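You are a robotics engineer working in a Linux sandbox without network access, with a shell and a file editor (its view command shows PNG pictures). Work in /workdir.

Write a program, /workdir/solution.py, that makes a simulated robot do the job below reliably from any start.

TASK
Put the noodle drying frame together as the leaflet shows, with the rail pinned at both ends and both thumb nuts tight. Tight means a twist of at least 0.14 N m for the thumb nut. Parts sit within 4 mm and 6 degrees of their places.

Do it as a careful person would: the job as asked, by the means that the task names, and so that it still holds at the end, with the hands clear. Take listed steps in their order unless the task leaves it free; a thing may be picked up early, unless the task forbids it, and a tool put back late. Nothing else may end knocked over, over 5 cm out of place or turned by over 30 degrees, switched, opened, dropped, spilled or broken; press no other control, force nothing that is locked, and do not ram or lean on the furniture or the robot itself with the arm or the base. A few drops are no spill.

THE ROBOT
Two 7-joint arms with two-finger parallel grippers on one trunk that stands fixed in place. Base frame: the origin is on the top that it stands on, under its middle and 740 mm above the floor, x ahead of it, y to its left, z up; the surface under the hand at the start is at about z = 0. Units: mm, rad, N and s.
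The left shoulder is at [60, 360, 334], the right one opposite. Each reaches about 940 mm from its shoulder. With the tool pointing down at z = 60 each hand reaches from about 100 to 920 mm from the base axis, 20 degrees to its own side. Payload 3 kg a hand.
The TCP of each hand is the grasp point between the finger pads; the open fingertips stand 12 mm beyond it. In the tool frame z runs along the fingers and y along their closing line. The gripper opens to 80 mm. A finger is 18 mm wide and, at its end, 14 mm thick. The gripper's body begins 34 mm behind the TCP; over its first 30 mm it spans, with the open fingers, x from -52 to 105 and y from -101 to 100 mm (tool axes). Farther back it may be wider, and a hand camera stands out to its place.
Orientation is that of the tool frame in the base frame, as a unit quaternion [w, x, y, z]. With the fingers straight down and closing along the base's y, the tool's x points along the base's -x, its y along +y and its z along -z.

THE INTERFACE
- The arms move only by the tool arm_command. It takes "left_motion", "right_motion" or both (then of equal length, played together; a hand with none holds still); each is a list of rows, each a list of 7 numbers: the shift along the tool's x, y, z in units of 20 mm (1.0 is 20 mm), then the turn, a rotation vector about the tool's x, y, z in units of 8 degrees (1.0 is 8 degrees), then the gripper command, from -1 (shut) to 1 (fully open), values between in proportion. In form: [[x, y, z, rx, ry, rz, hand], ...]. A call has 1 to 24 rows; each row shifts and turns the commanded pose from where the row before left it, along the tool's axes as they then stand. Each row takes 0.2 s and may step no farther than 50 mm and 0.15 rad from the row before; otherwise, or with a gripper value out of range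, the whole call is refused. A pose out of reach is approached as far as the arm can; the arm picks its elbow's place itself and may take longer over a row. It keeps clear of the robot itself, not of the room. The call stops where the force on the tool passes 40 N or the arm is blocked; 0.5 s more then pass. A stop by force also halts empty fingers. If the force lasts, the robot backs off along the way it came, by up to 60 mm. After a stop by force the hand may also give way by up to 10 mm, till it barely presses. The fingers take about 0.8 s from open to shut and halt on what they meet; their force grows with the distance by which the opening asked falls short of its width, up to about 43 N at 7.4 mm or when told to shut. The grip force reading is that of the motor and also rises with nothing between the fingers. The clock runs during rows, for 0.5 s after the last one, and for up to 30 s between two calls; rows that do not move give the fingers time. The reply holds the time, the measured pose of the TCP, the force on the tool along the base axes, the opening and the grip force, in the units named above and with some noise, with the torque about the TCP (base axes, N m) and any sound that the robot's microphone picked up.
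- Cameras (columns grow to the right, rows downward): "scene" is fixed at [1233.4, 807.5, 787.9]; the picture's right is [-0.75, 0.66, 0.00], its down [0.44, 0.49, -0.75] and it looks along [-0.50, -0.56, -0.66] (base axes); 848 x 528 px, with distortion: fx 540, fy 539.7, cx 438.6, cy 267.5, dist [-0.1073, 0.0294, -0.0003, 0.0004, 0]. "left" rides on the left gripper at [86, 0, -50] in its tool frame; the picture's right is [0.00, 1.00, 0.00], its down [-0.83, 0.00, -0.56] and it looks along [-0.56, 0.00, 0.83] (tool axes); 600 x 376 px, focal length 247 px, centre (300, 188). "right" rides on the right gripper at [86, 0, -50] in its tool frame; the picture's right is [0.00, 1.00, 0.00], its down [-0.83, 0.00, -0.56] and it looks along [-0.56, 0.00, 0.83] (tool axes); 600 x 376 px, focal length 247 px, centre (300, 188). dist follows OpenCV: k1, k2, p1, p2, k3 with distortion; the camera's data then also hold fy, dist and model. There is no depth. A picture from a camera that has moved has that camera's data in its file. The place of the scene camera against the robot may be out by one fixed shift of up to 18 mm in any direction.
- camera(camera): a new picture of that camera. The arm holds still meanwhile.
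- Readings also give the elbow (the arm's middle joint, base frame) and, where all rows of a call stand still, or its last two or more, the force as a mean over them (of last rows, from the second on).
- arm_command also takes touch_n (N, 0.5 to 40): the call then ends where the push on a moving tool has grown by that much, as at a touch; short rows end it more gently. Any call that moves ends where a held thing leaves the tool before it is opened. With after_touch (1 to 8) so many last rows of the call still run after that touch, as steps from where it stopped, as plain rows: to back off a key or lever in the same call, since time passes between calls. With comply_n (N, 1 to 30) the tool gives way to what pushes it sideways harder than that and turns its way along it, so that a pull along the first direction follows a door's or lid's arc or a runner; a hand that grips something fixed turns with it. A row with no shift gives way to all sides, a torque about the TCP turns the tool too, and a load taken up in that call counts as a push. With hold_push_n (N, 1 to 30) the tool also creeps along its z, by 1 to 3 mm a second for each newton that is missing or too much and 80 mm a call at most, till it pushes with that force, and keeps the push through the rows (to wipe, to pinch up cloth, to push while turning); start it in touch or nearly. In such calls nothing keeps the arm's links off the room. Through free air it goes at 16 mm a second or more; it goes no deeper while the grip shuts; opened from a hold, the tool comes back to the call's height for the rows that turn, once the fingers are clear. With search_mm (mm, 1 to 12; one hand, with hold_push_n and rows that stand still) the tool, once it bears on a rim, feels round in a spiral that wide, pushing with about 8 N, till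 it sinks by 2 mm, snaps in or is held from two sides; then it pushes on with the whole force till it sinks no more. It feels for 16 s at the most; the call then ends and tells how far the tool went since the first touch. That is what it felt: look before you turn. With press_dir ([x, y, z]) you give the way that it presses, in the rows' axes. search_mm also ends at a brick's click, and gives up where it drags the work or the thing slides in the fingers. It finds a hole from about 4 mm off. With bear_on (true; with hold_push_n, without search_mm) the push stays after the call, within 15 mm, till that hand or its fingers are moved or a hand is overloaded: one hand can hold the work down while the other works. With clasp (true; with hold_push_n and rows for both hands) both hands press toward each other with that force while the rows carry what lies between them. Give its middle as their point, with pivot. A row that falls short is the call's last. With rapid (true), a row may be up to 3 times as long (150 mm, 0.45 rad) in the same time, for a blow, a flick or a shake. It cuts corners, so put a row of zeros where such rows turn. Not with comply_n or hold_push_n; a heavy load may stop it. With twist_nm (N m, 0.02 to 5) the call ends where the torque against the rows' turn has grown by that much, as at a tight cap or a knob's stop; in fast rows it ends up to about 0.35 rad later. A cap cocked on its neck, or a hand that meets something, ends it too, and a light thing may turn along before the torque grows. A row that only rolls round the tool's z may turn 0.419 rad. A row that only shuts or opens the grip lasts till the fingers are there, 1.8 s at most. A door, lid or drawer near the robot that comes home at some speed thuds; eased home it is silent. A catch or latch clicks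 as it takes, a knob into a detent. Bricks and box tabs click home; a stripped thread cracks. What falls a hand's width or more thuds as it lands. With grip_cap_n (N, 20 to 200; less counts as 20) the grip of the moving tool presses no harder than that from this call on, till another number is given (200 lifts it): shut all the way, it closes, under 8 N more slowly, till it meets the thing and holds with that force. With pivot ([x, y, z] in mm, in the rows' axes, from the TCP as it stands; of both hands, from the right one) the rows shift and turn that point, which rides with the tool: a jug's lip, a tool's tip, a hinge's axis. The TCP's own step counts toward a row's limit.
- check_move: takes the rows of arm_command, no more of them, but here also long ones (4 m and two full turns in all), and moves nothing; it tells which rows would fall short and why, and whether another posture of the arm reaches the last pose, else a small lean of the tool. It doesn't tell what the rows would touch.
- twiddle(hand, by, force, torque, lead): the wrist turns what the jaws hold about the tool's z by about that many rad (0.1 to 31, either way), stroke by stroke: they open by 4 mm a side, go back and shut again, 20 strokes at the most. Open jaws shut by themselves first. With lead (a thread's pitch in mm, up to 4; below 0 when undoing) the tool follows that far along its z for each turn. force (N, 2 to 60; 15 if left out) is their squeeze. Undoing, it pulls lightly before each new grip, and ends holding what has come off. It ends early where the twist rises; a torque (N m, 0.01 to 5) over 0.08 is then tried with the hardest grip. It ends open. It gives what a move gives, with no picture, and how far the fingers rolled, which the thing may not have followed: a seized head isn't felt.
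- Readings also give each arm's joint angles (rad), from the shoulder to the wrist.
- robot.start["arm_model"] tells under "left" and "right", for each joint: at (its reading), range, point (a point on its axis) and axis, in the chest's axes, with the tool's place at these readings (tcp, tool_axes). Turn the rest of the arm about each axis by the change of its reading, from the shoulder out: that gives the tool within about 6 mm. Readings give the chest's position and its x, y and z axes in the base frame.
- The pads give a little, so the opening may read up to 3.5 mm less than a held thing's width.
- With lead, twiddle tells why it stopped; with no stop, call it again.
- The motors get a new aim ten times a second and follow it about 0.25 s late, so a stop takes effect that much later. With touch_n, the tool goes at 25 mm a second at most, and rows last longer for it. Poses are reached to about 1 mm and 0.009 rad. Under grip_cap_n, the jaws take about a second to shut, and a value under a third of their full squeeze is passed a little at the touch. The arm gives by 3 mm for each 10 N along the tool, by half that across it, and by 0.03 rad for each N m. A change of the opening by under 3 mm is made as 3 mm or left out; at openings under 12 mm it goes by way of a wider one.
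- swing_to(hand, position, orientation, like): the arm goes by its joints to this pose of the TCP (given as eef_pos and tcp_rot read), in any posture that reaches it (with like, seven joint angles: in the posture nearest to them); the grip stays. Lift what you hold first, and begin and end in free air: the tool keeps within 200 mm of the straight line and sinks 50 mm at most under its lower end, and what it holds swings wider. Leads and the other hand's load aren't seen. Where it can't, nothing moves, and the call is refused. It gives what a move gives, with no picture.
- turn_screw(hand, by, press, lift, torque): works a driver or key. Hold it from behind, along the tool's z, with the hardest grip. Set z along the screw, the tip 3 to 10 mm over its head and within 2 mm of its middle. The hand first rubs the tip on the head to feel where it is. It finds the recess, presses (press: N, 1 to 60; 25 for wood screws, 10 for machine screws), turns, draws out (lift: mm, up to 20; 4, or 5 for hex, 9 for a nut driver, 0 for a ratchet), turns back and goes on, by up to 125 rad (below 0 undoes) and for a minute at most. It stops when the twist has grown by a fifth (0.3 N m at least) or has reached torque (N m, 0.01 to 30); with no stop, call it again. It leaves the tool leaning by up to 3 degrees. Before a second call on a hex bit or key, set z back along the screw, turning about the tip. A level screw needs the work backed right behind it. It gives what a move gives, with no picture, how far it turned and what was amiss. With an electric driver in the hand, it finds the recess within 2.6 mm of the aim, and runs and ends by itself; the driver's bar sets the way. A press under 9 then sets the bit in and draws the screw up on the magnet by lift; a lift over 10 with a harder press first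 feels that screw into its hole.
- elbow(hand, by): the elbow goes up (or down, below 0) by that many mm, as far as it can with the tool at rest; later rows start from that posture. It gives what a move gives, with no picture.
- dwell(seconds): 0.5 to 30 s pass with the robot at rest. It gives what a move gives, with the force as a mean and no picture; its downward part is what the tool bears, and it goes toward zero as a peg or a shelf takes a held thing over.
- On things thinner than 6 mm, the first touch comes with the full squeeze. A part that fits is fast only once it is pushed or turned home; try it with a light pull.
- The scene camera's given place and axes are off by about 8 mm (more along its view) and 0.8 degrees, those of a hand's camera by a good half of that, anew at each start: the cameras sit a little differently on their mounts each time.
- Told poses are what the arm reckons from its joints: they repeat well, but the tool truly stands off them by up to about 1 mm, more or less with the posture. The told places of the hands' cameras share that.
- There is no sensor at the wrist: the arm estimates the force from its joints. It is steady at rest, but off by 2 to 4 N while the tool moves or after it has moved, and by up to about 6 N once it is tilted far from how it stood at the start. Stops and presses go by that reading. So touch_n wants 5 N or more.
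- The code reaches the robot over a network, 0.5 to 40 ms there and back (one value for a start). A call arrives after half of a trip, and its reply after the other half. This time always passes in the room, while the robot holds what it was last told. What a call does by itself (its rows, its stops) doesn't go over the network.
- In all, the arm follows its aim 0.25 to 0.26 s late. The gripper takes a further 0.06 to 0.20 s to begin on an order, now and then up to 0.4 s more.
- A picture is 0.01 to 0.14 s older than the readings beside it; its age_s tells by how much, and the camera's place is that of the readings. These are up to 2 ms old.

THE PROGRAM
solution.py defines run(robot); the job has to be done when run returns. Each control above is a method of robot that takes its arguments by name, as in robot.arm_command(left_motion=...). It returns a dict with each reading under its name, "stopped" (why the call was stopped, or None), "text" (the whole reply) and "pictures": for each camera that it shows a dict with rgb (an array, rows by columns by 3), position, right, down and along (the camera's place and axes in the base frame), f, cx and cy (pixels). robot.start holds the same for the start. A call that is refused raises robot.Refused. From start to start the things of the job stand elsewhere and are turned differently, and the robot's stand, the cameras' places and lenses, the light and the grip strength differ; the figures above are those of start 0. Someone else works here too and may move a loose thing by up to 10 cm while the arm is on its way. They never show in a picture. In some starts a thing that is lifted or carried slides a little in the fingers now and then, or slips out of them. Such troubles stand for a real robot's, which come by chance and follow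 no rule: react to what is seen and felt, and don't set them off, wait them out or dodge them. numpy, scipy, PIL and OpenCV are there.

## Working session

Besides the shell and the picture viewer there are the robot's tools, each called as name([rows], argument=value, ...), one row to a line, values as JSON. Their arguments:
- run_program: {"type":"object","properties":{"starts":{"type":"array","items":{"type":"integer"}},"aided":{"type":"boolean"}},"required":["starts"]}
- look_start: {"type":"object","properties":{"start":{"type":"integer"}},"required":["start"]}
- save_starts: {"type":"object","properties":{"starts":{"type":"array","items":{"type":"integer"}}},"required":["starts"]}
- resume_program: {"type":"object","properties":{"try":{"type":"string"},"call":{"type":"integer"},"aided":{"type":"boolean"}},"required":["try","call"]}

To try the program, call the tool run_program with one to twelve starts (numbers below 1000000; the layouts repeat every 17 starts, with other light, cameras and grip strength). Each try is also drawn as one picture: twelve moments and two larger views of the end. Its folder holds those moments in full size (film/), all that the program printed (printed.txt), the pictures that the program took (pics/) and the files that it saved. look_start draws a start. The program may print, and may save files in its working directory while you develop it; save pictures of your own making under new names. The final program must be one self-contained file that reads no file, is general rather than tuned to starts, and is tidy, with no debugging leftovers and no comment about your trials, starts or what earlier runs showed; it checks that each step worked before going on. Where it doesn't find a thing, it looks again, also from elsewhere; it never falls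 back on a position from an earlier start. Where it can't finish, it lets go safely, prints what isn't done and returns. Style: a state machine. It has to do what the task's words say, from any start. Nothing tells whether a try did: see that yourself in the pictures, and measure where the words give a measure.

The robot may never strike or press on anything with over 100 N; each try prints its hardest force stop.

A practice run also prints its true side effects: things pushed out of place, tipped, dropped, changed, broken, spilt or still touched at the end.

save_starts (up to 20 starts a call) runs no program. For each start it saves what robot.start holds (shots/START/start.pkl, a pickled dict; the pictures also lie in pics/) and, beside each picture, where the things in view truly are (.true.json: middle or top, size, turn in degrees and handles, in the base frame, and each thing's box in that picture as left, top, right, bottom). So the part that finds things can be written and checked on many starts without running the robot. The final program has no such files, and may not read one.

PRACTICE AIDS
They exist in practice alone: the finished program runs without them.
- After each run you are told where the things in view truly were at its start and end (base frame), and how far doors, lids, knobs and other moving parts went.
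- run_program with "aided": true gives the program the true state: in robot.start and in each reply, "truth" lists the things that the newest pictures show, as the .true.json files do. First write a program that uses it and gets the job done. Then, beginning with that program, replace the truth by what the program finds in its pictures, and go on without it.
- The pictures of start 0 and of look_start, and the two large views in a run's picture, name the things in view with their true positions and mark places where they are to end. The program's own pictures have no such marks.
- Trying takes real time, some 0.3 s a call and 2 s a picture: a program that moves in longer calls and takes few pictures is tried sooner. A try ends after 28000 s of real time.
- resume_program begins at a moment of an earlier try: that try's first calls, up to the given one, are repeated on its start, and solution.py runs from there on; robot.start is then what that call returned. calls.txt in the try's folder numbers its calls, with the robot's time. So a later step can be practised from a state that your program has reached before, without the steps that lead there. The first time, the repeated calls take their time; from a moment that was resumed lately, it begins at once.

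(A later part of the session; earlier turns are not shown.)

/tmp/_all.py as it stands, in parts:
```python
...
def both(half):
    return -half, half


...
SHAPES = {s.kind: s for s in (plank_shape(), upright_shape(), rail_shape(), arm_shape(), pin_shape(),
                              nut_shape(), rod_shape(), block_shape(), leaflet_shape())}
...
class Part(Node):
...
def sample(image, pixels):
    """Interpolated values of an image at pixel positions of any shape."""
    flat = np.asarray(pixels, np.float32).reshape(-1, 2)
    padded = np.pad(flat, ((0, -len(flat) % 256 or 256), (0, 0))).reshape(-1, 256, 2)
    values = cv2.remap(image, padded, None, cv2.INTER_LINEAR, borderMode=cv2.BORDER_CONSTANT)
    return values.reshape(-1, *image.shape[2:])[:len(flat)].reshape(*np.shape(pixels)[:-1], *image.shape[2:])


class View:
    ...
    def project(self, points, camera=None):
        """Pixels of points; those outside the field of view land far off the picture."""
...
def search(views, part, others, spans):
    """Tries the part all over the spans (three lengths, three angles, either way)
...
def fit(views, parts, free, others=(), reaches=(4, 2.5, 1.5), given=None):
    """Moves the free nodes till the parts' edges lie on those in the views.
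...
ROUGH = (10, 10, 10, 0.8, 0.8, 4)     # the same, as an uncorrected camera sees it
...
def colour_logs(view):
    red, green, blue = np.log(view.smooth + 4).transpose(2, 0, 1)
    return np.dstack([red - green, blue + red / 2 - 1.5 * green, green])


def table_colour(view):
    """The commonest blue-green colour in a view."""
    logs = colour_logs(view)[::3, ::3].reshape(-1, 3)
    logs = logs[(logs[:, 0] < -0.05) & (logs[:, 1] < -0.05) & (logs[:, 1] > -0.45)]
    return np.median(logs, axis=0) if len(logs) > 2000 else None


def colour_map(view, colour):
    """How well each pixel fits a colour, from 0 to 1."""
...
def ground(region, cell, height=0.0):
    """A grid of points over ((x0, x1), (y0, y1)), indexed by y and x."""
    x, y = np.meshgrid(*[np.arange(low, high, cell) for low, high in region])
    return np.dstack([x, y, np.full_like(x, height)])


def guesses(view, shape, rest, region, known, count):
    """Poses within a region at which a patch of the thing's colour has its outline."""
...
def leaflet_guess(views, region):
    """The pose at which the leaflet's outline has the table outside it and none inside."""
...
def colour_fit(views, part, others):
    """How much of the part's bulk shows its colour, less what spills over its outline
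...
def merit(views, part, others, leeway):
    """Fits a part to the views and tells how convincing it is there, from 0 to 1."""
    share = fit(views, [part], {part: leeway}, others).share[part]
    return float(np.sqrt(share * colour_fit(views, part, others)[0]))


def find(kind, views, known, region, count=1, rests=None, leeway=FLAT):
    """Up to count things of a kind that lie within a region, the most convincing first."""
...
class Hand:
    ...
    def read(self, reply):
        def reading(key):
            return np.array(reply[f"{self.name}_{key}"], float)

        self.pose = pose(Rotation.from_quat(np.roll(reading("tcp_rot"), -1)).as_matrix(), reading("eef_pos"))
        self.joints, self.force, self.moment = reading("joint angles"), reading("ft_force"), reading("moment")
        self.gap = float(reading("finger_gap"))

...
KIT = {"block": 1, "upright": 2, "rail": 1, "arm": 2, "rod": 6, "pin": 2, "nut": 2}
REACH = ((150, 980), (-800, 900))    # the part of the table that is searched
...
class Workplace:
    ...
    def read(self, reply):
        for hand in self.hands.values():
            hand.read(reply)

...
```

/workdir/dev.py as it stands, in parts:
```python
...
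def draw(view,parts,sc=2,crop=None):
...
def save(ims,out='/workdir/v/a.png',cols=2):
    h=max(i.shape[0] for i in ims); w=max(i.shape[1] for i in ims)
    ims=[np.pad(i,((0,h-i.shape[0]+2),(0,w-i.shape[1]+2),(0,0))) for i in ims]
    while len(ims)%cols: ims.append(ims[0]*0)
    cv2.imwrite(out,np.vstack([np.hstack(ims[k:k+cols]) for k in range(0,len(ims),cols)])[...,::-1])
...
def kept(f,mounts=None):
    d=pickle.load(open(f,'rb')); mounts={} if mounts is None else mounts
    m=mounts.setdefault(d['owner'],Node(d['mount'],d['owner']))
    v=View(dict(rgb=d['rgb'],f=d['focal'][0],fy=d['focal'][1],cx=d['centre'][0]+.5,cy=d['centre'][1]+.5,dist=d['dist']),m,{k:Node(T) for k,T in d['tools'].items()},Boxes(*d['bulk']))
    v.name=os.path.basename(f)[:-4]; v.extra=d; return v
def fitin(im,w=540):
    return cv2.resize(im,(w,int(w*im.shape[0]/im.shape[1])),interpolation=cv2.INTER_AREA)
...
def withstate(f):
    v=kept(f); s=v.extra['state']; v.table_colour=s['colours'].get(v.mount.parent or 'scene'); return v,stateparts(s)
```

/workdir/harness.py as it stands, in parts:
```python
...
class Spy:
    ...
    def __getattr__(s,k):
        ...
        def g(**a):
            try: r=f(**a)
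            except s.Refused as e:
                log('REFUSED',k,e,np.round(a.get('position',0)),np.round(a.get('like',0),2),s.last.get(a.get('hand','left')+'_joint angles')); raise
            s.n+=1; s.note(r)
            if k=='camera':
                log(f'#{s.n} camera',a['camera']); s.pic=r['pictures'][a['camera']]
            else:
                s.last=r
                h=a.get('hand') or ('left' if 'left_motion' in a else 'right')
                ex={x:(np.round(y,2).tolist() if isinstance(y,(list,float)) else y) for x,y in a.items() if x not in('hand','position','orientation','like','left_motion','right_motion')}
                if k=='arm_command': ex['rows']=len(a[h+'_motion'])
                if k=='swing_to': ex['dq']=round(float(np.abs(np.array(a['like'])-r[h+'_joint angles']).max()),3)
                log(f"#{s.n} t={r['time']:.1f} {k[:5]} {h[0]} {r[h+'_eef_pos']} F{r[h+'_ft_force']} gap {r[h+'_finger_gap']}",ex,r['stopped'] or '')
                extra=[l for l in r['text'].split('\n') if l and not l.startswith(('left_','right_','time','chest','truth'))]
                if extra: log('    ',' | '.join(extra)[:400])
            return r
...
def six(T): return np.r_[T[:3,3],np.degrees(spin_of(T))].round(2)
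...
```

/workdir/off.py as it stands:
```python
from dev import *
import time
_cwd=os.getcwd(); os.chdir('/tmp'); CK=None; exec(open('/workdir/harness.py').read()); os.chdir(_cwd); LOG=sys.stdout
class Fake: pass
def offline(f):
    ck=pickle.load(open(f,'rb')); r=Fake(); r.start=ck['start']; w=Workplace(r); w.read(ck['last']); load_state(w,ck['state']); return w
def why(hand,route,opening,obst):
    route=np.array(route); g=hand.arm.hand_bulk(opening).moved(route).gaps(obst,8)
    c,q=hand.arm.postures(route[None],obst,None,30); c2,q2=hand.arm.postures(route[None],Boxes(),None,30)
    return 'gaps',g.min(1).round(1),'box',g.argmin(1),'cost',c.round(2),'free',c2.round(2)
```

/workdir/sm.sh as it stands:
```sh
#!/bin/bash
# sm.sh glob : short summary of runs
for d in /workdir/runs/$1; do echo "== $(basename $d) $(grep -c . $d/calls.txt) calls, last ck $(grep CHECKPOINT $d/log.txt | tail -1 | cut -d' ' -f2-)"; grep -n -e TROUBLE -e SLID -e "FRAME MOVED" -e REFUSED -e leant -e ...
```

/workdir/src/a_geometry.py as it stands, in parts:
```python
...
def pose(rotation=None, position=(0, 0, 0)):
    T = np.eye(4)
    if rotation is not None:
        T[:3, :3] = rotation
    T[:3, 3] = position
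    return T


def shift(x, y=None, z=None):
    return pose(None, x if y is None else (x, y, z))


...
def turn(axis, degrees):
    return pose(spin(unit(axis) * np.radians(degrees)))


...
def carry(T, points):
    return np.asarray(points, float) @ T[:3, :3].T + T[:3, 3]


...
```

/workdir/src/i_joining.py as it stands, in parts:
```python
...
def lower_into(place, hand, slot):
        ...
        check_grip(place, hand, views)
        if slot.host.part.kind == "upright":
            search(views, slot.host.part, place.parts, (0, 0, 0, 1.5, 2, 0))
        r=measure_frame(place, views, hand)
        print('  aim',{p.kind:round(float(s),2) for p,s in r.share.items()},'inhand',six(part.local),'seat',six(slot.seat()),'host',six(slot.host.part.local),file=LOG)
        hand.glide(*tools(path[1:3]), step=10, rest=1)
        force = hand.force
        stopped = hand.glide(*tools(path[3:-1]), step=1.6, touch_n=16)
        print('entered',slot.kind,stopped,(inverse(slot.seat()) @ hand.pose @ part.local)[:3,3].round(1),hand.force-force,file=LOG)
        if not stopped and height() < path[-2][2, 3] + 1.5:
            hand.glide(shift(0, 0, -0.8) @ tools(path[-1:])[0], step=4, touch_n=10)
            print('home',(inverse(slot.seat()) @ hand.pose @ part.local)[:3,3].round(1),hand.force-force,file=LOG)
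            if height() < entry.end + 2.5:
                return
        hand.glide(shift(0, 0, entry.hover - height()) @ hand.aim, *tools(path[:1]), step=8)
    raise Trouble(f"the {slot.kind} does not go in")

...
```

```bash
cd /workdir && python3 - <<'E'
s=open('harness.py').read()
s=s.replace("""ex,r['stopped'] or '')""","""ex,('STOP '+r['stopped'].split('): ')[-1][:34]) if r['stopped'] else '')""")
s=s.replace("""if l and not l.startswith(('left_','right_','time','chest','truth'))]""","""if l and not l.startswith(('left_','right_','time','chest','truth','stopped','left joints allow','right joints allow','stops so far'))]""")
open('harness.py','w').write(s)
s=open('src/i_joining.py').read()
s=s.replace("print('entered',slot.kind,stopped,","print('entered',slot.kind,bool(stopped),")
open('src/i_joining.py','w').write(s)
E
sed -i 's/ -e "stopped in"/ -e "STOP the arm" -e "entered [a-z]* True" -e sound -e thud/' sm.sh
for s in 4 5 6; do echo "== $s"; grep -e "  inspect" -e "  plank" runs/024_start$s/log.txt | sed -E 's, +, ,g' | tr '\n' ';' | sed 's/inspect//g'; echo; done; grep -e PLAN runs/024_start[356]/log.txt | sed -E 's, +, ,g; s,runs/024_,,; s,/log.txt:PLAN,,; s,\[[^]]*\] (\[[^]]*\]|False) cpu,\1,' | cut -c1-100 | grep -v rod
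```

```text
== 4
  upright [ 0.27 0.14 0.07 -0.07 0.21 0.98] 0.95 66 [0.94 0.54];  upright [-0.23 -0.05 0.16 0.01 -0.31 -1.2 ] 0.9 70 [0.88 0.72];  rail [ 1.55 0.2 -0.59 0.33 -0.02 0.11] 0.93 124 [0.96 0.76];  pin [0.12 0.02 0.04 0.03 0.16 0. ] 0.82 6 [0.99 0.71];  pin [-0.03 -0.01 0.01 0.13 0.02 -0. ] 0.85 10 [0.93 0.7 ];  arm [ 0.22 -0.13 0.04 0.08 -0.86 0.38] 0.89 232 [0.98 0.72];  arm [ 0.15 -0.02 0.18 0.11 0.32 -0.43] 0.87 182 [0.98 0.72];  nut [-0.12 0.04 0.57 -0.05 -0.03 -0. ] 0.96 54 [0.97 0.62];  nut [-0.01 0.01 0.79 0. -0.02 -0. ] 0.81 25 [0.99 0.6 ];  rod [ 1.92 -0.12 1.14 0. -0.03 -0.03] 0.95 271 [1. 1.];  rod [-5.19 -0. 1.53 -0. -0.16 -0.07] 0.87 279 [0.99 1. ];  rod [-4.38 0.08 1.02 0. 0. -0.03] 0.92 269 [0.99 1. ];  rod [-1.98 0.48 0.89 0. 0.13 0.02] 0.92 245 [0.99 1. ];  rod [-2.1 0.27 1. 0. 0.03 -0. ] 0.91 237 [1. 1.];  rod [-0.19 0.5 1. 0. 0.06 -0. ] 0.92 217 [1. 1.]; plank [ 386.76 -126.22 0.39 -0. -0.01 95.75] 0.9910892888341272;
== 5
  upright [ 0.07 -0.03 0.05 -0.14 0.15 -0.65] 0.97 67 [0.82 0.67];  upright [-0.09 0. 0.09 -0.17 -0.36 -0.72] 0.94 53 [0.85 0.68];  rail [ 1.07 0.23 -0.41 -0.1 0. -179.99] 0.99 122 [0.99 0.68];  pin [ 0.03 0.02 -0.04 -0.08 0.04 -0. ] 0.91 8 [0.96 0.7 ];  pin [-0.1 -0.12 0.04 0.16 -0.14 0. ] 0.84 6 [0.97 0.7 ];  arm [ 0.17 0.05 0.02 0.01 -0.92 -0.61] 0.91 220 [0.95 0.71];  arm [-0.02 -0.05 0.09 0.05 0.84 -0.47] 0.86 191 [0.96 0.72];  nut [-0.03 -0.01 1.12 0.01 -0. -0. ] 0.94 40 [0.99 0.64];  nut [-0.04 0.02 0.64 -0.01 -0.03 -0. ] 0.84 27 [0.99 0.66];  rod [ 3.6 -0.17 1.2 -0. -0.03 0.04] 0.92 265 [0.96 1. ];  rod [ 2.54 -0.16 0.94 -0. -0. 0. ] 0.93 260 [0.98 1. ];  rod [ 2.34 0.33 0.68 0. 0.01 -0.02] 0.95 237 [0.98 1. ];  rod [2.11 0.73 0.61 0. 0.03 0.06] 0.94 244 [1. 1.];  rod [1.82 0.92 0.34 0. 0.08 0.09] 0.93 264 [0.97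 1. ];  rod [1.77 0.8 0.72 0. 0. 0.03] 0.85 224 [0.97 1. ]; plank [592.78 134.43 0.48 -0.01 -0.01 104.32] 0.9915887058150389;
== 6
  upright [ 0.04 0.1 0.2 -0.18 0.33 -0.79] 0.94 81 [0.92 0.68];  upright [-0.14 0.22 0.03 -0.05 -0.06 -0.82] 0.89 67 [0.71 0.68];  rail [ 0.34 0.32 -0.24 0.09 -0.11 -0.05] 0.92 94 [0.98 0.45];  pin [-0.03 -0.06 -0.05 0.02 -0.04 0. ] 0.8 11 [0.96 0.7 ];  pin [-0.05 -0.08 0.02 0.09 -0.07 0. ] 0.78 4 [0.98 0.7 ];  arm [ 0.24 -0.08 0.18 0.19 -1.03 0.12] 0.88 242 [0.96 0.74];  arm [-0.33 0.11 0.05 0.05 0.62 -0.73] 0.91 231 [0.95 0.74];  nut [-0.07 0.05 0.64 -0.06 -0.05 0. ] 0.89 51 [0.97 0.63];  nut [ 0.11 -0.05 0.29 0.02 0.08 0. ] 0.91 32 [0.97 0.61];  rod [-1.11 0.15 1.02 -0. 0.12 0.03] 0.95 256 [0.97 1. ];  rod [-4.09 0.12 1.18 -0. 0.11 0.05] 0.92 259 [0.99 1. ];  rod [ 5.4 0.48 1.29 -0. 0.13 0.01] 0.94 240 [0.99 1. ];  rod [-0.11 0.92 1.18 0. 0.17 -0.11] 0.95 239 [0.99 1. ];  rod [ 1.94 1.07 1.49 0. 0.08 -0.11] 0.95 265 [0.99 1. ];  rod [ 3.34 1.04 1.62 0. 0.11 -0.08] 0.94 264 [0.99 1. ]; plank [642.6 179.25 1. -0.02 0.01 97.26] 0.998279464636586;
start3 nut right 0.7 [813.57 -42.08 0. ] [ 690. -512. 0.] 18.0
start3 nut right 1.76 [830. 15.14 0. ] [ 546. -476. 0.] 20.8
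start3 upright left 0.43 [795.54 400.31 8.04] False 25.1
start3 upright left 0.2 [825.34 324.76 8.01] False 26.4
start3 rail right 1.22 [729.12 110.95 9.97] False 27.5
start3 pin left 1.15 [807.23 256.67 29.01] False 33.7
start3 pin left 1.04 [812.05 71.46 29. ] False 35.4
start3 arm left 0.25 [737.17 645.4 0. ] False 36.9
start3 arm left 0.18 [648.25 491.95 0.03] False 38.1
start3 nut right 0.21 [ 546. -476. 0.] False 39.9
start3 nut right 4.62 [ 690. -512. 0.] [690. 100. 0.] 62.8
start3 nut right 4.0 [ 690. -512. 0.] [690. 100. 0.] 69.8
start5 nut right 2.0 [803.66 58.81 0. ] [ 618. -440. 0.] 18.8
start5 upright left 0.37 [777.1 369.82 8.03] False 23.1
start5 upright left 0.31 [750.9 469.21 8.01] False 24.5
start5 rail left 1.49 [726.83 142.77 9.96] [474. 568. 10.] 26.3
start5 rail left 0.11 [474. 568. 10.] False 27.4
start5 pin left 0.58 [777.76 270.02 29.01] False 34.4
start5 pin left 1.11 [880. 316.64 29. ] [474. -80. 29.] 54.7
start5 pin right 0.39 [474. -80. 29.] False 55.7
start5 arm left 0.12 [630.78 708.76 -0. ] False 57.4
start5 arm left 1.45 [843.72 459.51 -0.01] False 58.8
start5 nut right 0.1 [ 618. -440. 0.] False 60.8
start5 nut left 1.18 [778.93 137.52 0. ] False 62.8
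start6 nut right 1.16 [823.06 -24.01 -0. ] [ 726. -476. 0.] 18.6
start6 nut left 0.65 [807.08 97.38 0. ] [402. -44. 0.] 21.3
start6 upright left 0.2 [762.29 368.7 7.99] False 25.8
start6 upright left 0.23 [792.87 443.09 7.98] False 27.2
start6 rail right 1.25 [755.09 141.82 9.97] False 28.3
start6 pin left 0.37 [814.26 303.79 29.01] False 48.1
start6 pin left 1.58 [861.09 126.49 29. ] [510. -8. 29.] 51.8
start6 pin right 0.36 [510. -8. 29.] False 52.8
start6 arm left 0.08 [683.1 546.11 0.01] False 54.2
start6 arm left 0.11 [523.62 676.41 -0.01] False 55.1
start6 nut right 0.09 [ 726. -476. 0.] False 56.4
start6 nut right 0.54 [402. -44. 0.] [510. -8. 0.] 59.4
start6 nut left 1.6 [510. -8. 0.] False 60.4
```

```bash
cd /workdir && f(){ sed -E 's/(left|right) joints allow a turn[^]]*\]( \| )?//; s,np.float64,,g; s, +, ,g; s,\[ ,[,g' | grep -v -e '^ *$' -e ' camera ' -e '^ stop' | cut -c1-${1:-200}; }; echo START0; grep -n -B14 "slipped" runs/024_start0/log.txt | cut -d- -f2- | f | head -14;  grep -e "aim " runs/024_start0/log.txt | head -2 | f; echo START4; for n in 527 914; do sed -n "$((n-9)),$((n+14))p" runs/024_start4/log.txt | f 140 | grep -v swing; done; echo START6;  grep -e "  look" -e SLID -e centre runs/024_start6/log.txt | f 190 | sed -E "s/'(plank|upright|rail)': //g"
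```

```text
START0
#172 t=295.6 swing l [387.5, 618.7, 71.5] F[-0.2, 0.5, -1.3] gap 79.5 {'dq': 0.004} 
 = v046l
 = v047s
#175 t=297.4 arm_c l [387.9, 618.6, 62.2] F[1.2, 0.3, 1.0] gap 59.6 {'rows': 4} 
#176 t=299.3 arm_c l [387.3, 619.6, 16.6] F[1.5, -0.3, 1.6] gap 59.6 {'rows': 7} 
#177 t=300.6 arm_c l [388.1, 619.0, 16.7] F[1.8, 1.3, 1.5] gap 45.9 {'rows': 2} 
#178 t=301.9 arm_c l [387.7, 618.7, 70.0] F[-0.2, 1.4, -0.8] gap 0.0 {'rows': 4} stopped in row 4 (left hand): the held thing left the tool; the commanded pose is now the measured one
369:TROUBLE the upright has slipped out of the fingers
 aim {'plank': 0.0, 'upright': 0.91} inhand [-48.03 -0.36 27.25 0.19 110.31 -0.09] seat [628.03 5.89 28. 0. 0. 83.99] host [640.18 121.26 0. 0. 0. 83.99]
 aim {'plank': 0.0, 'upright': 0.9} inhand [-48.09 -0.38 27.23 0.18 110.26 -0.09] seat [628.03 5.89 28. 0. 0. 83.99] host [640.18 121.26 0. 0. 0. 83.99]
START4
PLAN arm right 0.97 [419.64 272.8 -0.01] [-0. 0. 16.61 -120.95 -120.95 -12.71] False cpu 39.0
STATE pick
#252 t=292.2 arm_c r [369.0, 52.7, 142.4] F[2.2, -3.8, -4.0] gap 80.0 {'rows': 2} 
 = v107r
 = v108s
TROUBLE something has been moved
STATE recover
STATE choose
 = v109l
 = v110s
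PLAN arm left 0.83 [446.48 362.84 -0.01] [0. -0. 16.61 -120.95 -120.95 -12.71] False cpu 42.0
STATE pick
#261 t=308.1 arm_c l [457.2, 246.6, 259.7] F[-0.7, -0.2, -0.8] gap 80.0 {'rows': 2} 
STATE pick
#425 t=918.4 arm_c r [446.4, -110.5, 261.9] F[2.8, -2.4, -2.6] gap 79.5 {'rows': 2} 
 = v153r
 = v154s
TROUBLE something has been moved
STATE recover
STATE choose
 = v155r
 = v156s
PLAN rod right 0.53 [427.54 -482.37 17.32] [-0. 0. 8.92 -0. -165.02 0. ] False cpu 62.4
STATE pick
#433 t=929.4 arm_c r [461.0, -378.5, 254.7] F[0.2, -0.3, 1.7] gap 79.5 {'rows': 2} 
 = v157r
START6
 look {0.99, 0.9, 0.89} rail [-161.01 1.29 3.31 -0.08 -0.61 0.06] inhand [-124.05 -0.18 65.01 -0.19 -155.02 -0.13] plank [645.13 165.12 0.19 0. 0. 97.24]
 look {0.99, 0.89, 0.91} rail [-144.27 0.61 0.84 -0.15 -0.21 -0.05] inhand [-123.98 -0.33 65.05 -0.12 -155.02 -0.12] plank [645.05 165.19 0.04 0.01 -0. 97.25]
 look {0.99, 0.9, 0.89} rail [-130.44 1.25 0.56 -0.13 -0.24 -0.03] inhand [-124.02 -0.29 65.01 -0.13 -155.03 -0.13] plank [645.1 165.15 0.13 0. 0. 97.25]
 look {0.99, 0.9, 0.88} rail [-144.75 0.85 1.26 -0.14 -0.23 -0.04] inhand [-124. -0.28 65.04 -0.15 -155.02 -0.12] plank [645.2 165.09 0.24 0. 0. 97.26]
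 look {0.99, 0.89, 0.88} rail [-130.93 0.64 0.84 -0.14 -0.24 0.01] inhand [-124. -0.18 65.01 -0.18 -155.02 -0.11] plank [645.23 165.08 0.32 -0. 0.01 97.27]
 look {0.99, 0.91, 0.88} rail [-113.53 0.62 0.44 -0.12 -0.22 -0.07] inhand [-123.98 -0.33 65.09 -0.09 -155.01 -0.12] plank [645.15 165.1 0.21 -0. 0. 97.26]
 look {0.99, 0.9, 0.86} rail [-70.67 0.22 1.04 -0.13 -0.08 -0.14] inhand [-123.86 -0.46 65.37 -0.05 -154.88 -0.14] plank [644.96 165.21 -0.26 0.02 -0.01 97.29]
 look {0.99, 0.9, 0.85} rail [-20.33 0.57 0.61 -0.16 -0.06 -0.16] inhand [-124.08 -0.47 65.51 -0.08 -154.87 -0.17] plank [645.14 165.07 -0.15 0.02 -0.02 97.35]
SLID [-124.32 -0.8 65.26 0.06 -155. -0.19] [-127.1 -0.92 65.76 -0.04 -154.67 -0.03]
 look {0.99, 0.9, 0.94} rail [37.08 0.38 0.27 -0.05 0.26 -0.08] inhand [-126.96 -0.7 66.04 -0.2 -154.56 0.02] plank [645.16 165.11 -0.34 0.02 -0.03 97.38]
 look {0.99, 0.92, 0.88} rail [88.19 0.81 2.66 -0.16 -0.31 -0.06] inhand [-127.2 -0.72 66.15 -0.16 -154.58 -0.01] plank [645.24 164.84 -0.52 0.03 -0.04 97.4 ]
 look {0.99, 0.93, 0.94} rail [99.99 0.15 4.26 -0.07 -0.71 -0.17] inhand [-127.37 -0.88 65.36 -0.09 -154.89 -0.01] plank [645.27 164.86 -0.46 0.02 -0.03 97.39]
 look {0.98, 0.91, 0.89} rail [88.06 1.12 3.49 -0.05 -0.55 -0.02] inhand [-127.65 -0.95 65.02 -0.03 -154.91 -0.02] plank [645.12 164.95 -0.55 0.03 -0.03 97.37]
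 look {0.99, 0.93, 0.95} rail [100.79 0.91 5.56 -0.1 -0.99 -0.04] inhand [-127.89 -0.92 64.29 -0.06 -155.25 -0.03] plank [645.13 164.92 -0.57 0.02 -0.03 97.38]
 look {0.99, 0.93, 0.9} rail [88.15 0.45 4.13 -0.12 -0.7 -0.21] inhand [-128.38 -0.88 63.58 -0.05 -155.4 -0.05] plank [645.26 164.78 -0.45 0.02 -0.03 97.41]
 look {0.99, 0.93, 0.93} rail [100.3 0.46 5.49 -0.07 -0.92 -0.12] inhand [-128.46 -0.83 63.02 -0.05 -155.63 -0.03] plank [645.05 165.18 -0.55 0.01 -0.03 97.41]
 look {0.88, 0.3, 0.92} rail [112.42 -0.45 6.27 -0.07 -1.16 -0.15] inhand [-129.17 -0.83 61.76 -0.09 -156.41 -0.05] plank [644.71 168.83 -0.36 0.01 -0.02 97.31]
 look {0.99, 0.9, 0.88} rail [87.33 1.31 2.54 -0.05 -0.43 0.06] inhand [-129.13 -0.87 61.67 -0.1 -156.47 0.01] plank [644.48 169.55 -0.45 0. -0.02 97.28]
 look {0.99, 0.88, 0.87} rail [100.62 0.47 3.31 -0.11 -0.46 -0.17] inhand [-129.22 -0.79 61.39 -0.13 -156.58 -0.01] plank [644.64 169.39 -0.57 0.01 -0.02 97.33]
 look {0.99, 0.9, 0.87} rail [88. 0.95 3.15 -0.08 -0.57 -0.06] inhand [-129.47 -0.88 61.14 -0.08 -156.7 -0. ] plank [644.65 169.29 -0.45 0.01 -0.02 97.32]
 look {0.99, 0.9, 0.93} rail [100.58 0.42 4.1 -0.11 -0.64 -0.19] inhand [-129.44 -0.87 60.86 -0.09 -156.8 -0.02] plank [644.52 169.24 -0.83 0.01 -0.03 97.31]
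 look {0.99, 0.9, 0.87} rail [88. 0.54 2.88 -0.1 -0.49 -0.18] inhand [-129.71 -0.8 60.56 -0.09 -156.94 -0.02] plank [644.61 169.24 -0.59 0.01 -0.03 97.35]
 look {0.98, 0.91, 0.89} rail [100.08 0.31 4.69 -0.17 -0.83 -0.19] inhand [-130.01 -0.87 59.49 -0.06 -157.36 -0.03] plank [644.44 169.46 -0.65 0. -0.01 97.32]
 look {0.86, 0.32, 0.86} rail [112.42 0.47 5.05 -0.17 -0.93 -0.17] inhand [-130.77 -0.96 58.04 -0. -158.05 -0.05] plank [643.83 173.01 -0.47 -0.01 -0.02 97.4 ]
SLID [-130.76 -0.76 57.99 -0.17 -158.04 -0.06] [-129.42 -1.25 55.5 0.07 -159.49 -0.08]
 look {0.99, 0.93, 0.87} rail [84.63 0.81 6.94 -0.18 -1.93 -0.11] inhand [-129.4 -1.03 55.88 -0.05 -159.36 -0.05] plank [643.89 173.4 -0.25 0.02 -0.03 97.27]
 look {0.99, 0.92, 0.89} rail [100.78 1.35 3.94 -0.26 -0.94 -0.02] inhand [-129.99 -1.05 54.88 0. -159.81 -0.05] plank [643.95 173.56 -0.25 0.02 -0.02 97.3 ]
 look {0.99, 0.91, 0.8} rail [87.49 2.09 5.31 -0.12 -1.31 -0.02] inhand [-130.23 -1.01 52.43 -0.06 -160.77 -0.04] plank [644. 173.47 -0.48 0.02 -0.03 97.33]
 look {0.99, 0.88, 0.8} rail [100.35 0.5 3.76 -0.08 -0.92 -0.16] inhand [-130.75 -1.13 51.91 0.08 -161.05 -0.07] plank [643.74 173.67 -0.46 0.01 -0.02 97.33]
 look {0.98, 0.9, 0.81} rail [87.44 0.14 3.96 -0.19 -1.03 -0.42] inhand [-130.8 -1.09 50.5 0.02 -161.56 -0.06] plank [643.73 173.75 -0.5 0. -0.02 97.35]
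 look {0.99, 0.9, 0.78} rail [100.47 0.5 3.72 -0.19 -0.93 -0.2 ] inhand [-131.39 -1.17 49.66 0.13 -162.03 -0.05] plank [643.77 173.71 -0.24 -0.01 -0.01 97.34]
 look {0.89, 0.27, 0.82} rail [110.02 1. 3.48 -0.15 -0.88 -0.02] inhand [-131.75 -0.95 47.91 -0.02 -162.69 -0.08] plank [642.28 179.05 -0.34 -0. -0.02 97.39]
 look {0.99, 0.9, 0.8} rail [86.16 2.1 1.63 0.11 -0.16 -0.03] inhand [-131.6 -0.99 47.61 -0.03 -162.78 -0.1 ] plank [642.21 179.59 -0.69 0. -0.01 97.38]
 look {0.99, 0.9, 0.83} rail [101.71 1.46 0.46 0.08 0.06 -0.14] inhand [-131.78 -1.17 48.54 0.12 -162.47 -0.1 ] plank [642.21 179.62 -0.5 -0.01 -0.01 97.36]
 look {0.99, 0.9, 0.8} rail [86.76 2.31 1.14 0.11 0.06 -0.07] inhand [-131.49 -0.91 48.12 -0.07 -162.56 -0.08] plank [642.37 179.6 -0.74 0.01 -0.02 97.42]
 look {0.99, 0.88, 0.83} rail [101.78 1.16 0.11 0.1 0.08 -0.2 ] inhand [-131.8 -1.23 48.54 0.18 -162.47 -0.11] plank [642.22 179.58 -0.45 -0. -0.01 97.36]
 look {0.99, 0.89, 0.81} rail [87.01 1.77 0.4 0.1 0.23 -0.05] inhand [-131.33 -1.07 48.53 0.03 -162.39 -0.1 ] plank [642.27 179.63 -0.55 0.01 -0.02 97.38]
 look {0.99, 0.89, 0.83} rail [101.8 1.59 -0.54 0.12 0.24 -0.13] inhand [-131.71 -1.04 48.77 0.07 -162.37 -0.1 ] plank [642.34 179.52 -0.62 0.01 -0.02 97.39]
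 look {0.99, 0.86, 0.85} rail [118. 2.76 0.44 0.03 0.07 0.07] inhand [-131.06 -1.05 49.18 0.06 -162.13 -0.07] plank [642.34 179.47 -0.57 0.01 -0.03 97.4 ]
 centre 24.694960013956287 {0.99, 0.91, 0.84} [-24.69 0.84 98.2 -0.18 0.07 -0.18] [array([-115.78, 0.15, 28.22, -0.1 , 0.58, -0.81]), array([115.49, 0.22, 28.18, 
 centre 0.776294830324767 {0.99, 0.9, 0.86} [-0.78 0.65 98. -0.29 -0.01 -0.27] [array([-115.83, 0.2 , 28.1 , -0.08, 0.51, -0.83]), array([115.65, 0.08, 28.16, 0.0
```

```bash
cd /workdir && cat > t_.py <<'E'
from off import *
d='runs/024_start4'
v,P=withstate(d+'/v153r.pkl'); s,_=withstate(d+'/v154s.pkl')
v0,P0=withstate(d+'/v152s.pkl')
print([(p.kind,six(p.local)) for p in P0 if p.parent is None and p.kind=='rod']); print([(p.kind,six(p.local)) for p in P if p.parent is None and p.kind=='rod'])
for p in P0:
    if p.parent is None and p.kind in KIT:
        b=p.local; print(p.kind,np.round(colour_fit([v,s],p,P0),2),round(merit([v,s],p,P0,(2, 2, 0.3, 0.1, 0.1, 1.5)),2)); p.local=b
ims=[draw(v,[p for p in P0 if p.kind!='leaflet'],2)]
for f in sorted(glob.glob(d+'/v00[1-4]?.pkl')): ims.append(kept(f).rgb)
save([fitin(i,600) for i in ims],cols=3); print('ok')
E
python3 t_.py; grep -e "PLAN rod" runs/024_start4/log.txt | cut -c1-60
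```

```text
[('rod', array([ 420.92, -359.26,   16.07,    0.  ,   -0.  ,    1.38])), ('rod', array([ 423.52, -485.6 ,   16.04,    0.  ,    0.  ,    1.42])), ('rod', array([ 422.79, -443.62,   16.04,    0.  ,   -0.  ,    1.42])), ('rod', array([ 421.97, -401.48,   16.05,    0.  ,   -0.  ,    1.36]))]
[('rod', array([ 427.54, -482.37,   17.32,    0.  ,    0.02,    1.31])), ('rod', array([ 422.79, -443.62,   16.04,    0.  ,   -0.  ,    1.42])), ('rod', array([ 421.97, -401.48,   16.05,    0.  ,   -0.  ,    1.36]))]
block [0.68 1.  ] 0.82
rod [0.73 0.83] 0.49
rod [0.83 1.  ] 0.75
rod [0.79 1.  ] 0.66
rod [0.78 0.93] 0.51
ok
PLAN rod right 0.66 [ 425.77 -570.04   16.02] [ -0.   0.   7
PLAN rod right 0.68 [ 424.63 -530.07   16.02] [   0.      0.
PLAN rod right 0.61 [ 423.52 -485.6    16.04] [  -0.      0.
PLAN rod right 0.53 [ 427.54 -482.37   17.32] [  -0.      0.
PLAN rod right 1.27 [ 422.79 -443.62   16.04] [   0.      0.
PLAN rod right 2.59 [ 421.97 -401.48   16.05] [   0.      0.
PLAN rod right 4.87 [ 420.08 -356.85   16.02] [  30.   -0.  
```

View /workdir/v/a.png

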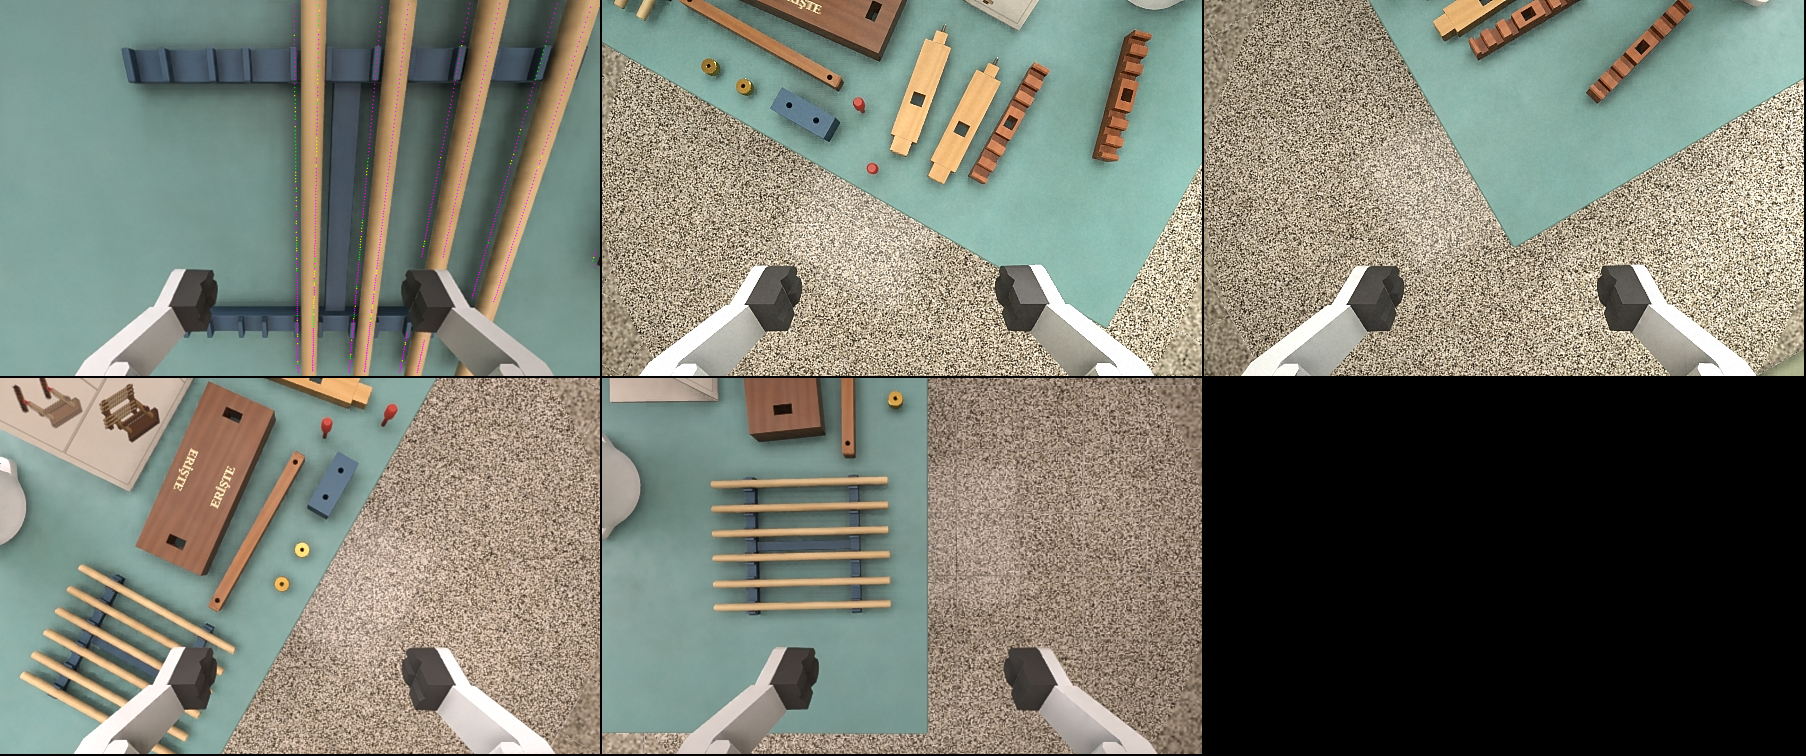

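```bash
cd /workdir && cat > t_.py <<'E'
from off import *
d='runs/024_start4'
views=[withstate(f)[0] for f in sorted(glob.glob(d+'/v00[1-4]?.pkl'))]
for v in views: print(v.table_colour, table_colour(v))
L=Part('leaflet',leaflet_guess(views,((100,800),both(600)))); print(six(L.local), six(offline(d+'/ck_00.pkl').parts[0].local))
for v in views:
    print([(round(s,2),six(T)) for s,T in guesses(v,SHAPES['plank'],pose(),REACH,[L],3)],[(p.score,six(p.local)) for p in find('plank',[v],[L],REACH,leeway=ROUGH)])
v=views[2]; p=Part('plank',shift(385,-127,0)@turn(Z,96)); search([v],p,[L],(20,20,10,0,0,3)); print(fit([v],[p],{p:ROUGH},[L]).share[p],colour_fit([v],p,[L]),six(p.local))
px=v.project(carry(p.local,(50,0,28))).astype(int); print((colour_logs(v)-v.table_colour)[px[1]-2:px[1]+2,px[0]-2:px[0]+2].mean((0,1)))
E
python3 t_.py
```

```text
[-0.25 -0.19  5.17] [-0.25 -0.19  5.17]
[-0.23 -0.18  5.19] [-0.23 -0.18  5.19]
[-0.19 -0.15  5.1 ] [-0.19 -0.15  5.1 ]
[-0.19 -0.14  5.04] [-0.19 -0.14  5.04]
[437.   -50.     0.     0.     0.     6.57] [264.91  -1.42   0.04  -0.02  -0.     0.36]
[(np.float32(0.37), array([417.  , 238.  ,   0.  ,   0.  ,   0.  , 177.67]))] []
[] []
[] []
[] []
1.0 (np.float64(0.0), 0.0) [ 390.05 -124.29   -5.41    0.44    0.36   95.89]
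[ 0.54  0.11 -0.39]
```

```bash
cd /workdir && cat > t_.py <<'E'
from off import *
for d in sorted(glob.glob('runs/024_start[03456]')):
    fs=sorted(glob.glob(d+'/v0[0-2]??.pkl'))
    if d[-1]=='4': fs=fs[4:]
    views=[withstate(f)[0] for f in fs[:4]]; sc=[withstate(f)[0] for f in fs if f.endswith('s.pkl')][0]
    g=ground(REACH,10); m=sample(colour_map(sc,'table'),sc.project(g))>.5
    m=cv2.erode(m.astype('u1'),np.ones((3,3)))>0
    print(d,'far',np.percentile(g[m][:,0],99),np.percentile(g[m][:,1],[1,99]),'true',six(offline(d+'/ck_00.pkl').parts[0].local)[[0,1,5]])
    guess=leaflet_guess(views+[sc],((100,800),both(600))); print('  guess',six(guess)[[0,1,5]],end=' ')
    for v in views+[sc]:
        p=Part('leaflet',guess); search([v],p,[],(16,16,10,0,0,2)); r=fit([v],[p],{p:ROUGH},[],(6,4,2.5,1.5)); print((round(float(r.share[p]),2),round(r.amount[p])),end=' ')
    print()
E
python3 t_.py
```

```text
runs/024_start0 far 880.0 [-610.  770.] true [419.78 150.16  -3.73]
  guess [425.   154.    -3.86] (1.0, 84) (1.0, 63) (0.98, 35) (0.0, 0) (0.97, 110) 
runs/024_start3 far 890.0 [-570.  810.] true [428.05  51.55   2.82]
  guess [433.    52.     3.43] (1.0, 81) (1.0, 27) (0.96, 77) (0.0, 0) (0.91, 114) 
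runs/024_start4 far 640.0 [-760.  550.] true [264.91  -1.42   0.36]
  guess [261.    -1.    -0.14] (1.0, 51) (1.0, 9) (1.0, 53) (1.0, 12) (0.93, 143) 
runs/024_start5 far 890.0 [-580.  820.] true [425.36  30.77 -12.38]
  guess [430.    32.   -11.14] (1.0, 83) (0.96, 7) (1.0, 76) (0.0, 0) (0.94, 91) 
runs/024_start6 far 900.0 [-530.  850.] true [432.06 288.25   9.4 ]
  guess [430. 287.  10.] (1.0, 95) (1.0, 73) (1.0, 7) (0.0, 0) (0.97, 118) 
```

```bash
cd /workdir && ls && wc -l src/*
```

```text
ba.pkl
build.py
dev.py
e1.py
e2.py
e3.py
geo.py
go.sh
harness.py
lg.sh
lib0.py
m.py
mont.py
off.py
pics
runs
shots
sm.sh
solution.py
src
start0
sv.py
t1.py
t10.py
t11.py
t12.py
t13.py
t14.py
t15.py
t16.py
t17.py
t18.py
t2.py
t3.py
t4.py
t5.py
t6.py
t7.py
t8.py
t9.py
t_.py
v
x1.py
x2.py
x3.py
x4.py
x5.py
xj.py
  172 src/a_geometry.py
  268 src/b_shapes.py
  209 src/c_fitting.py
  225 src/d_finding.py
  224 src/e_arm.py
  101 src/f_hands.py
  204 src/g_cell.py
  245 src/h_picking.py
  313 src/i_joining.py
   91 src/j_job.py
 2052 total
```

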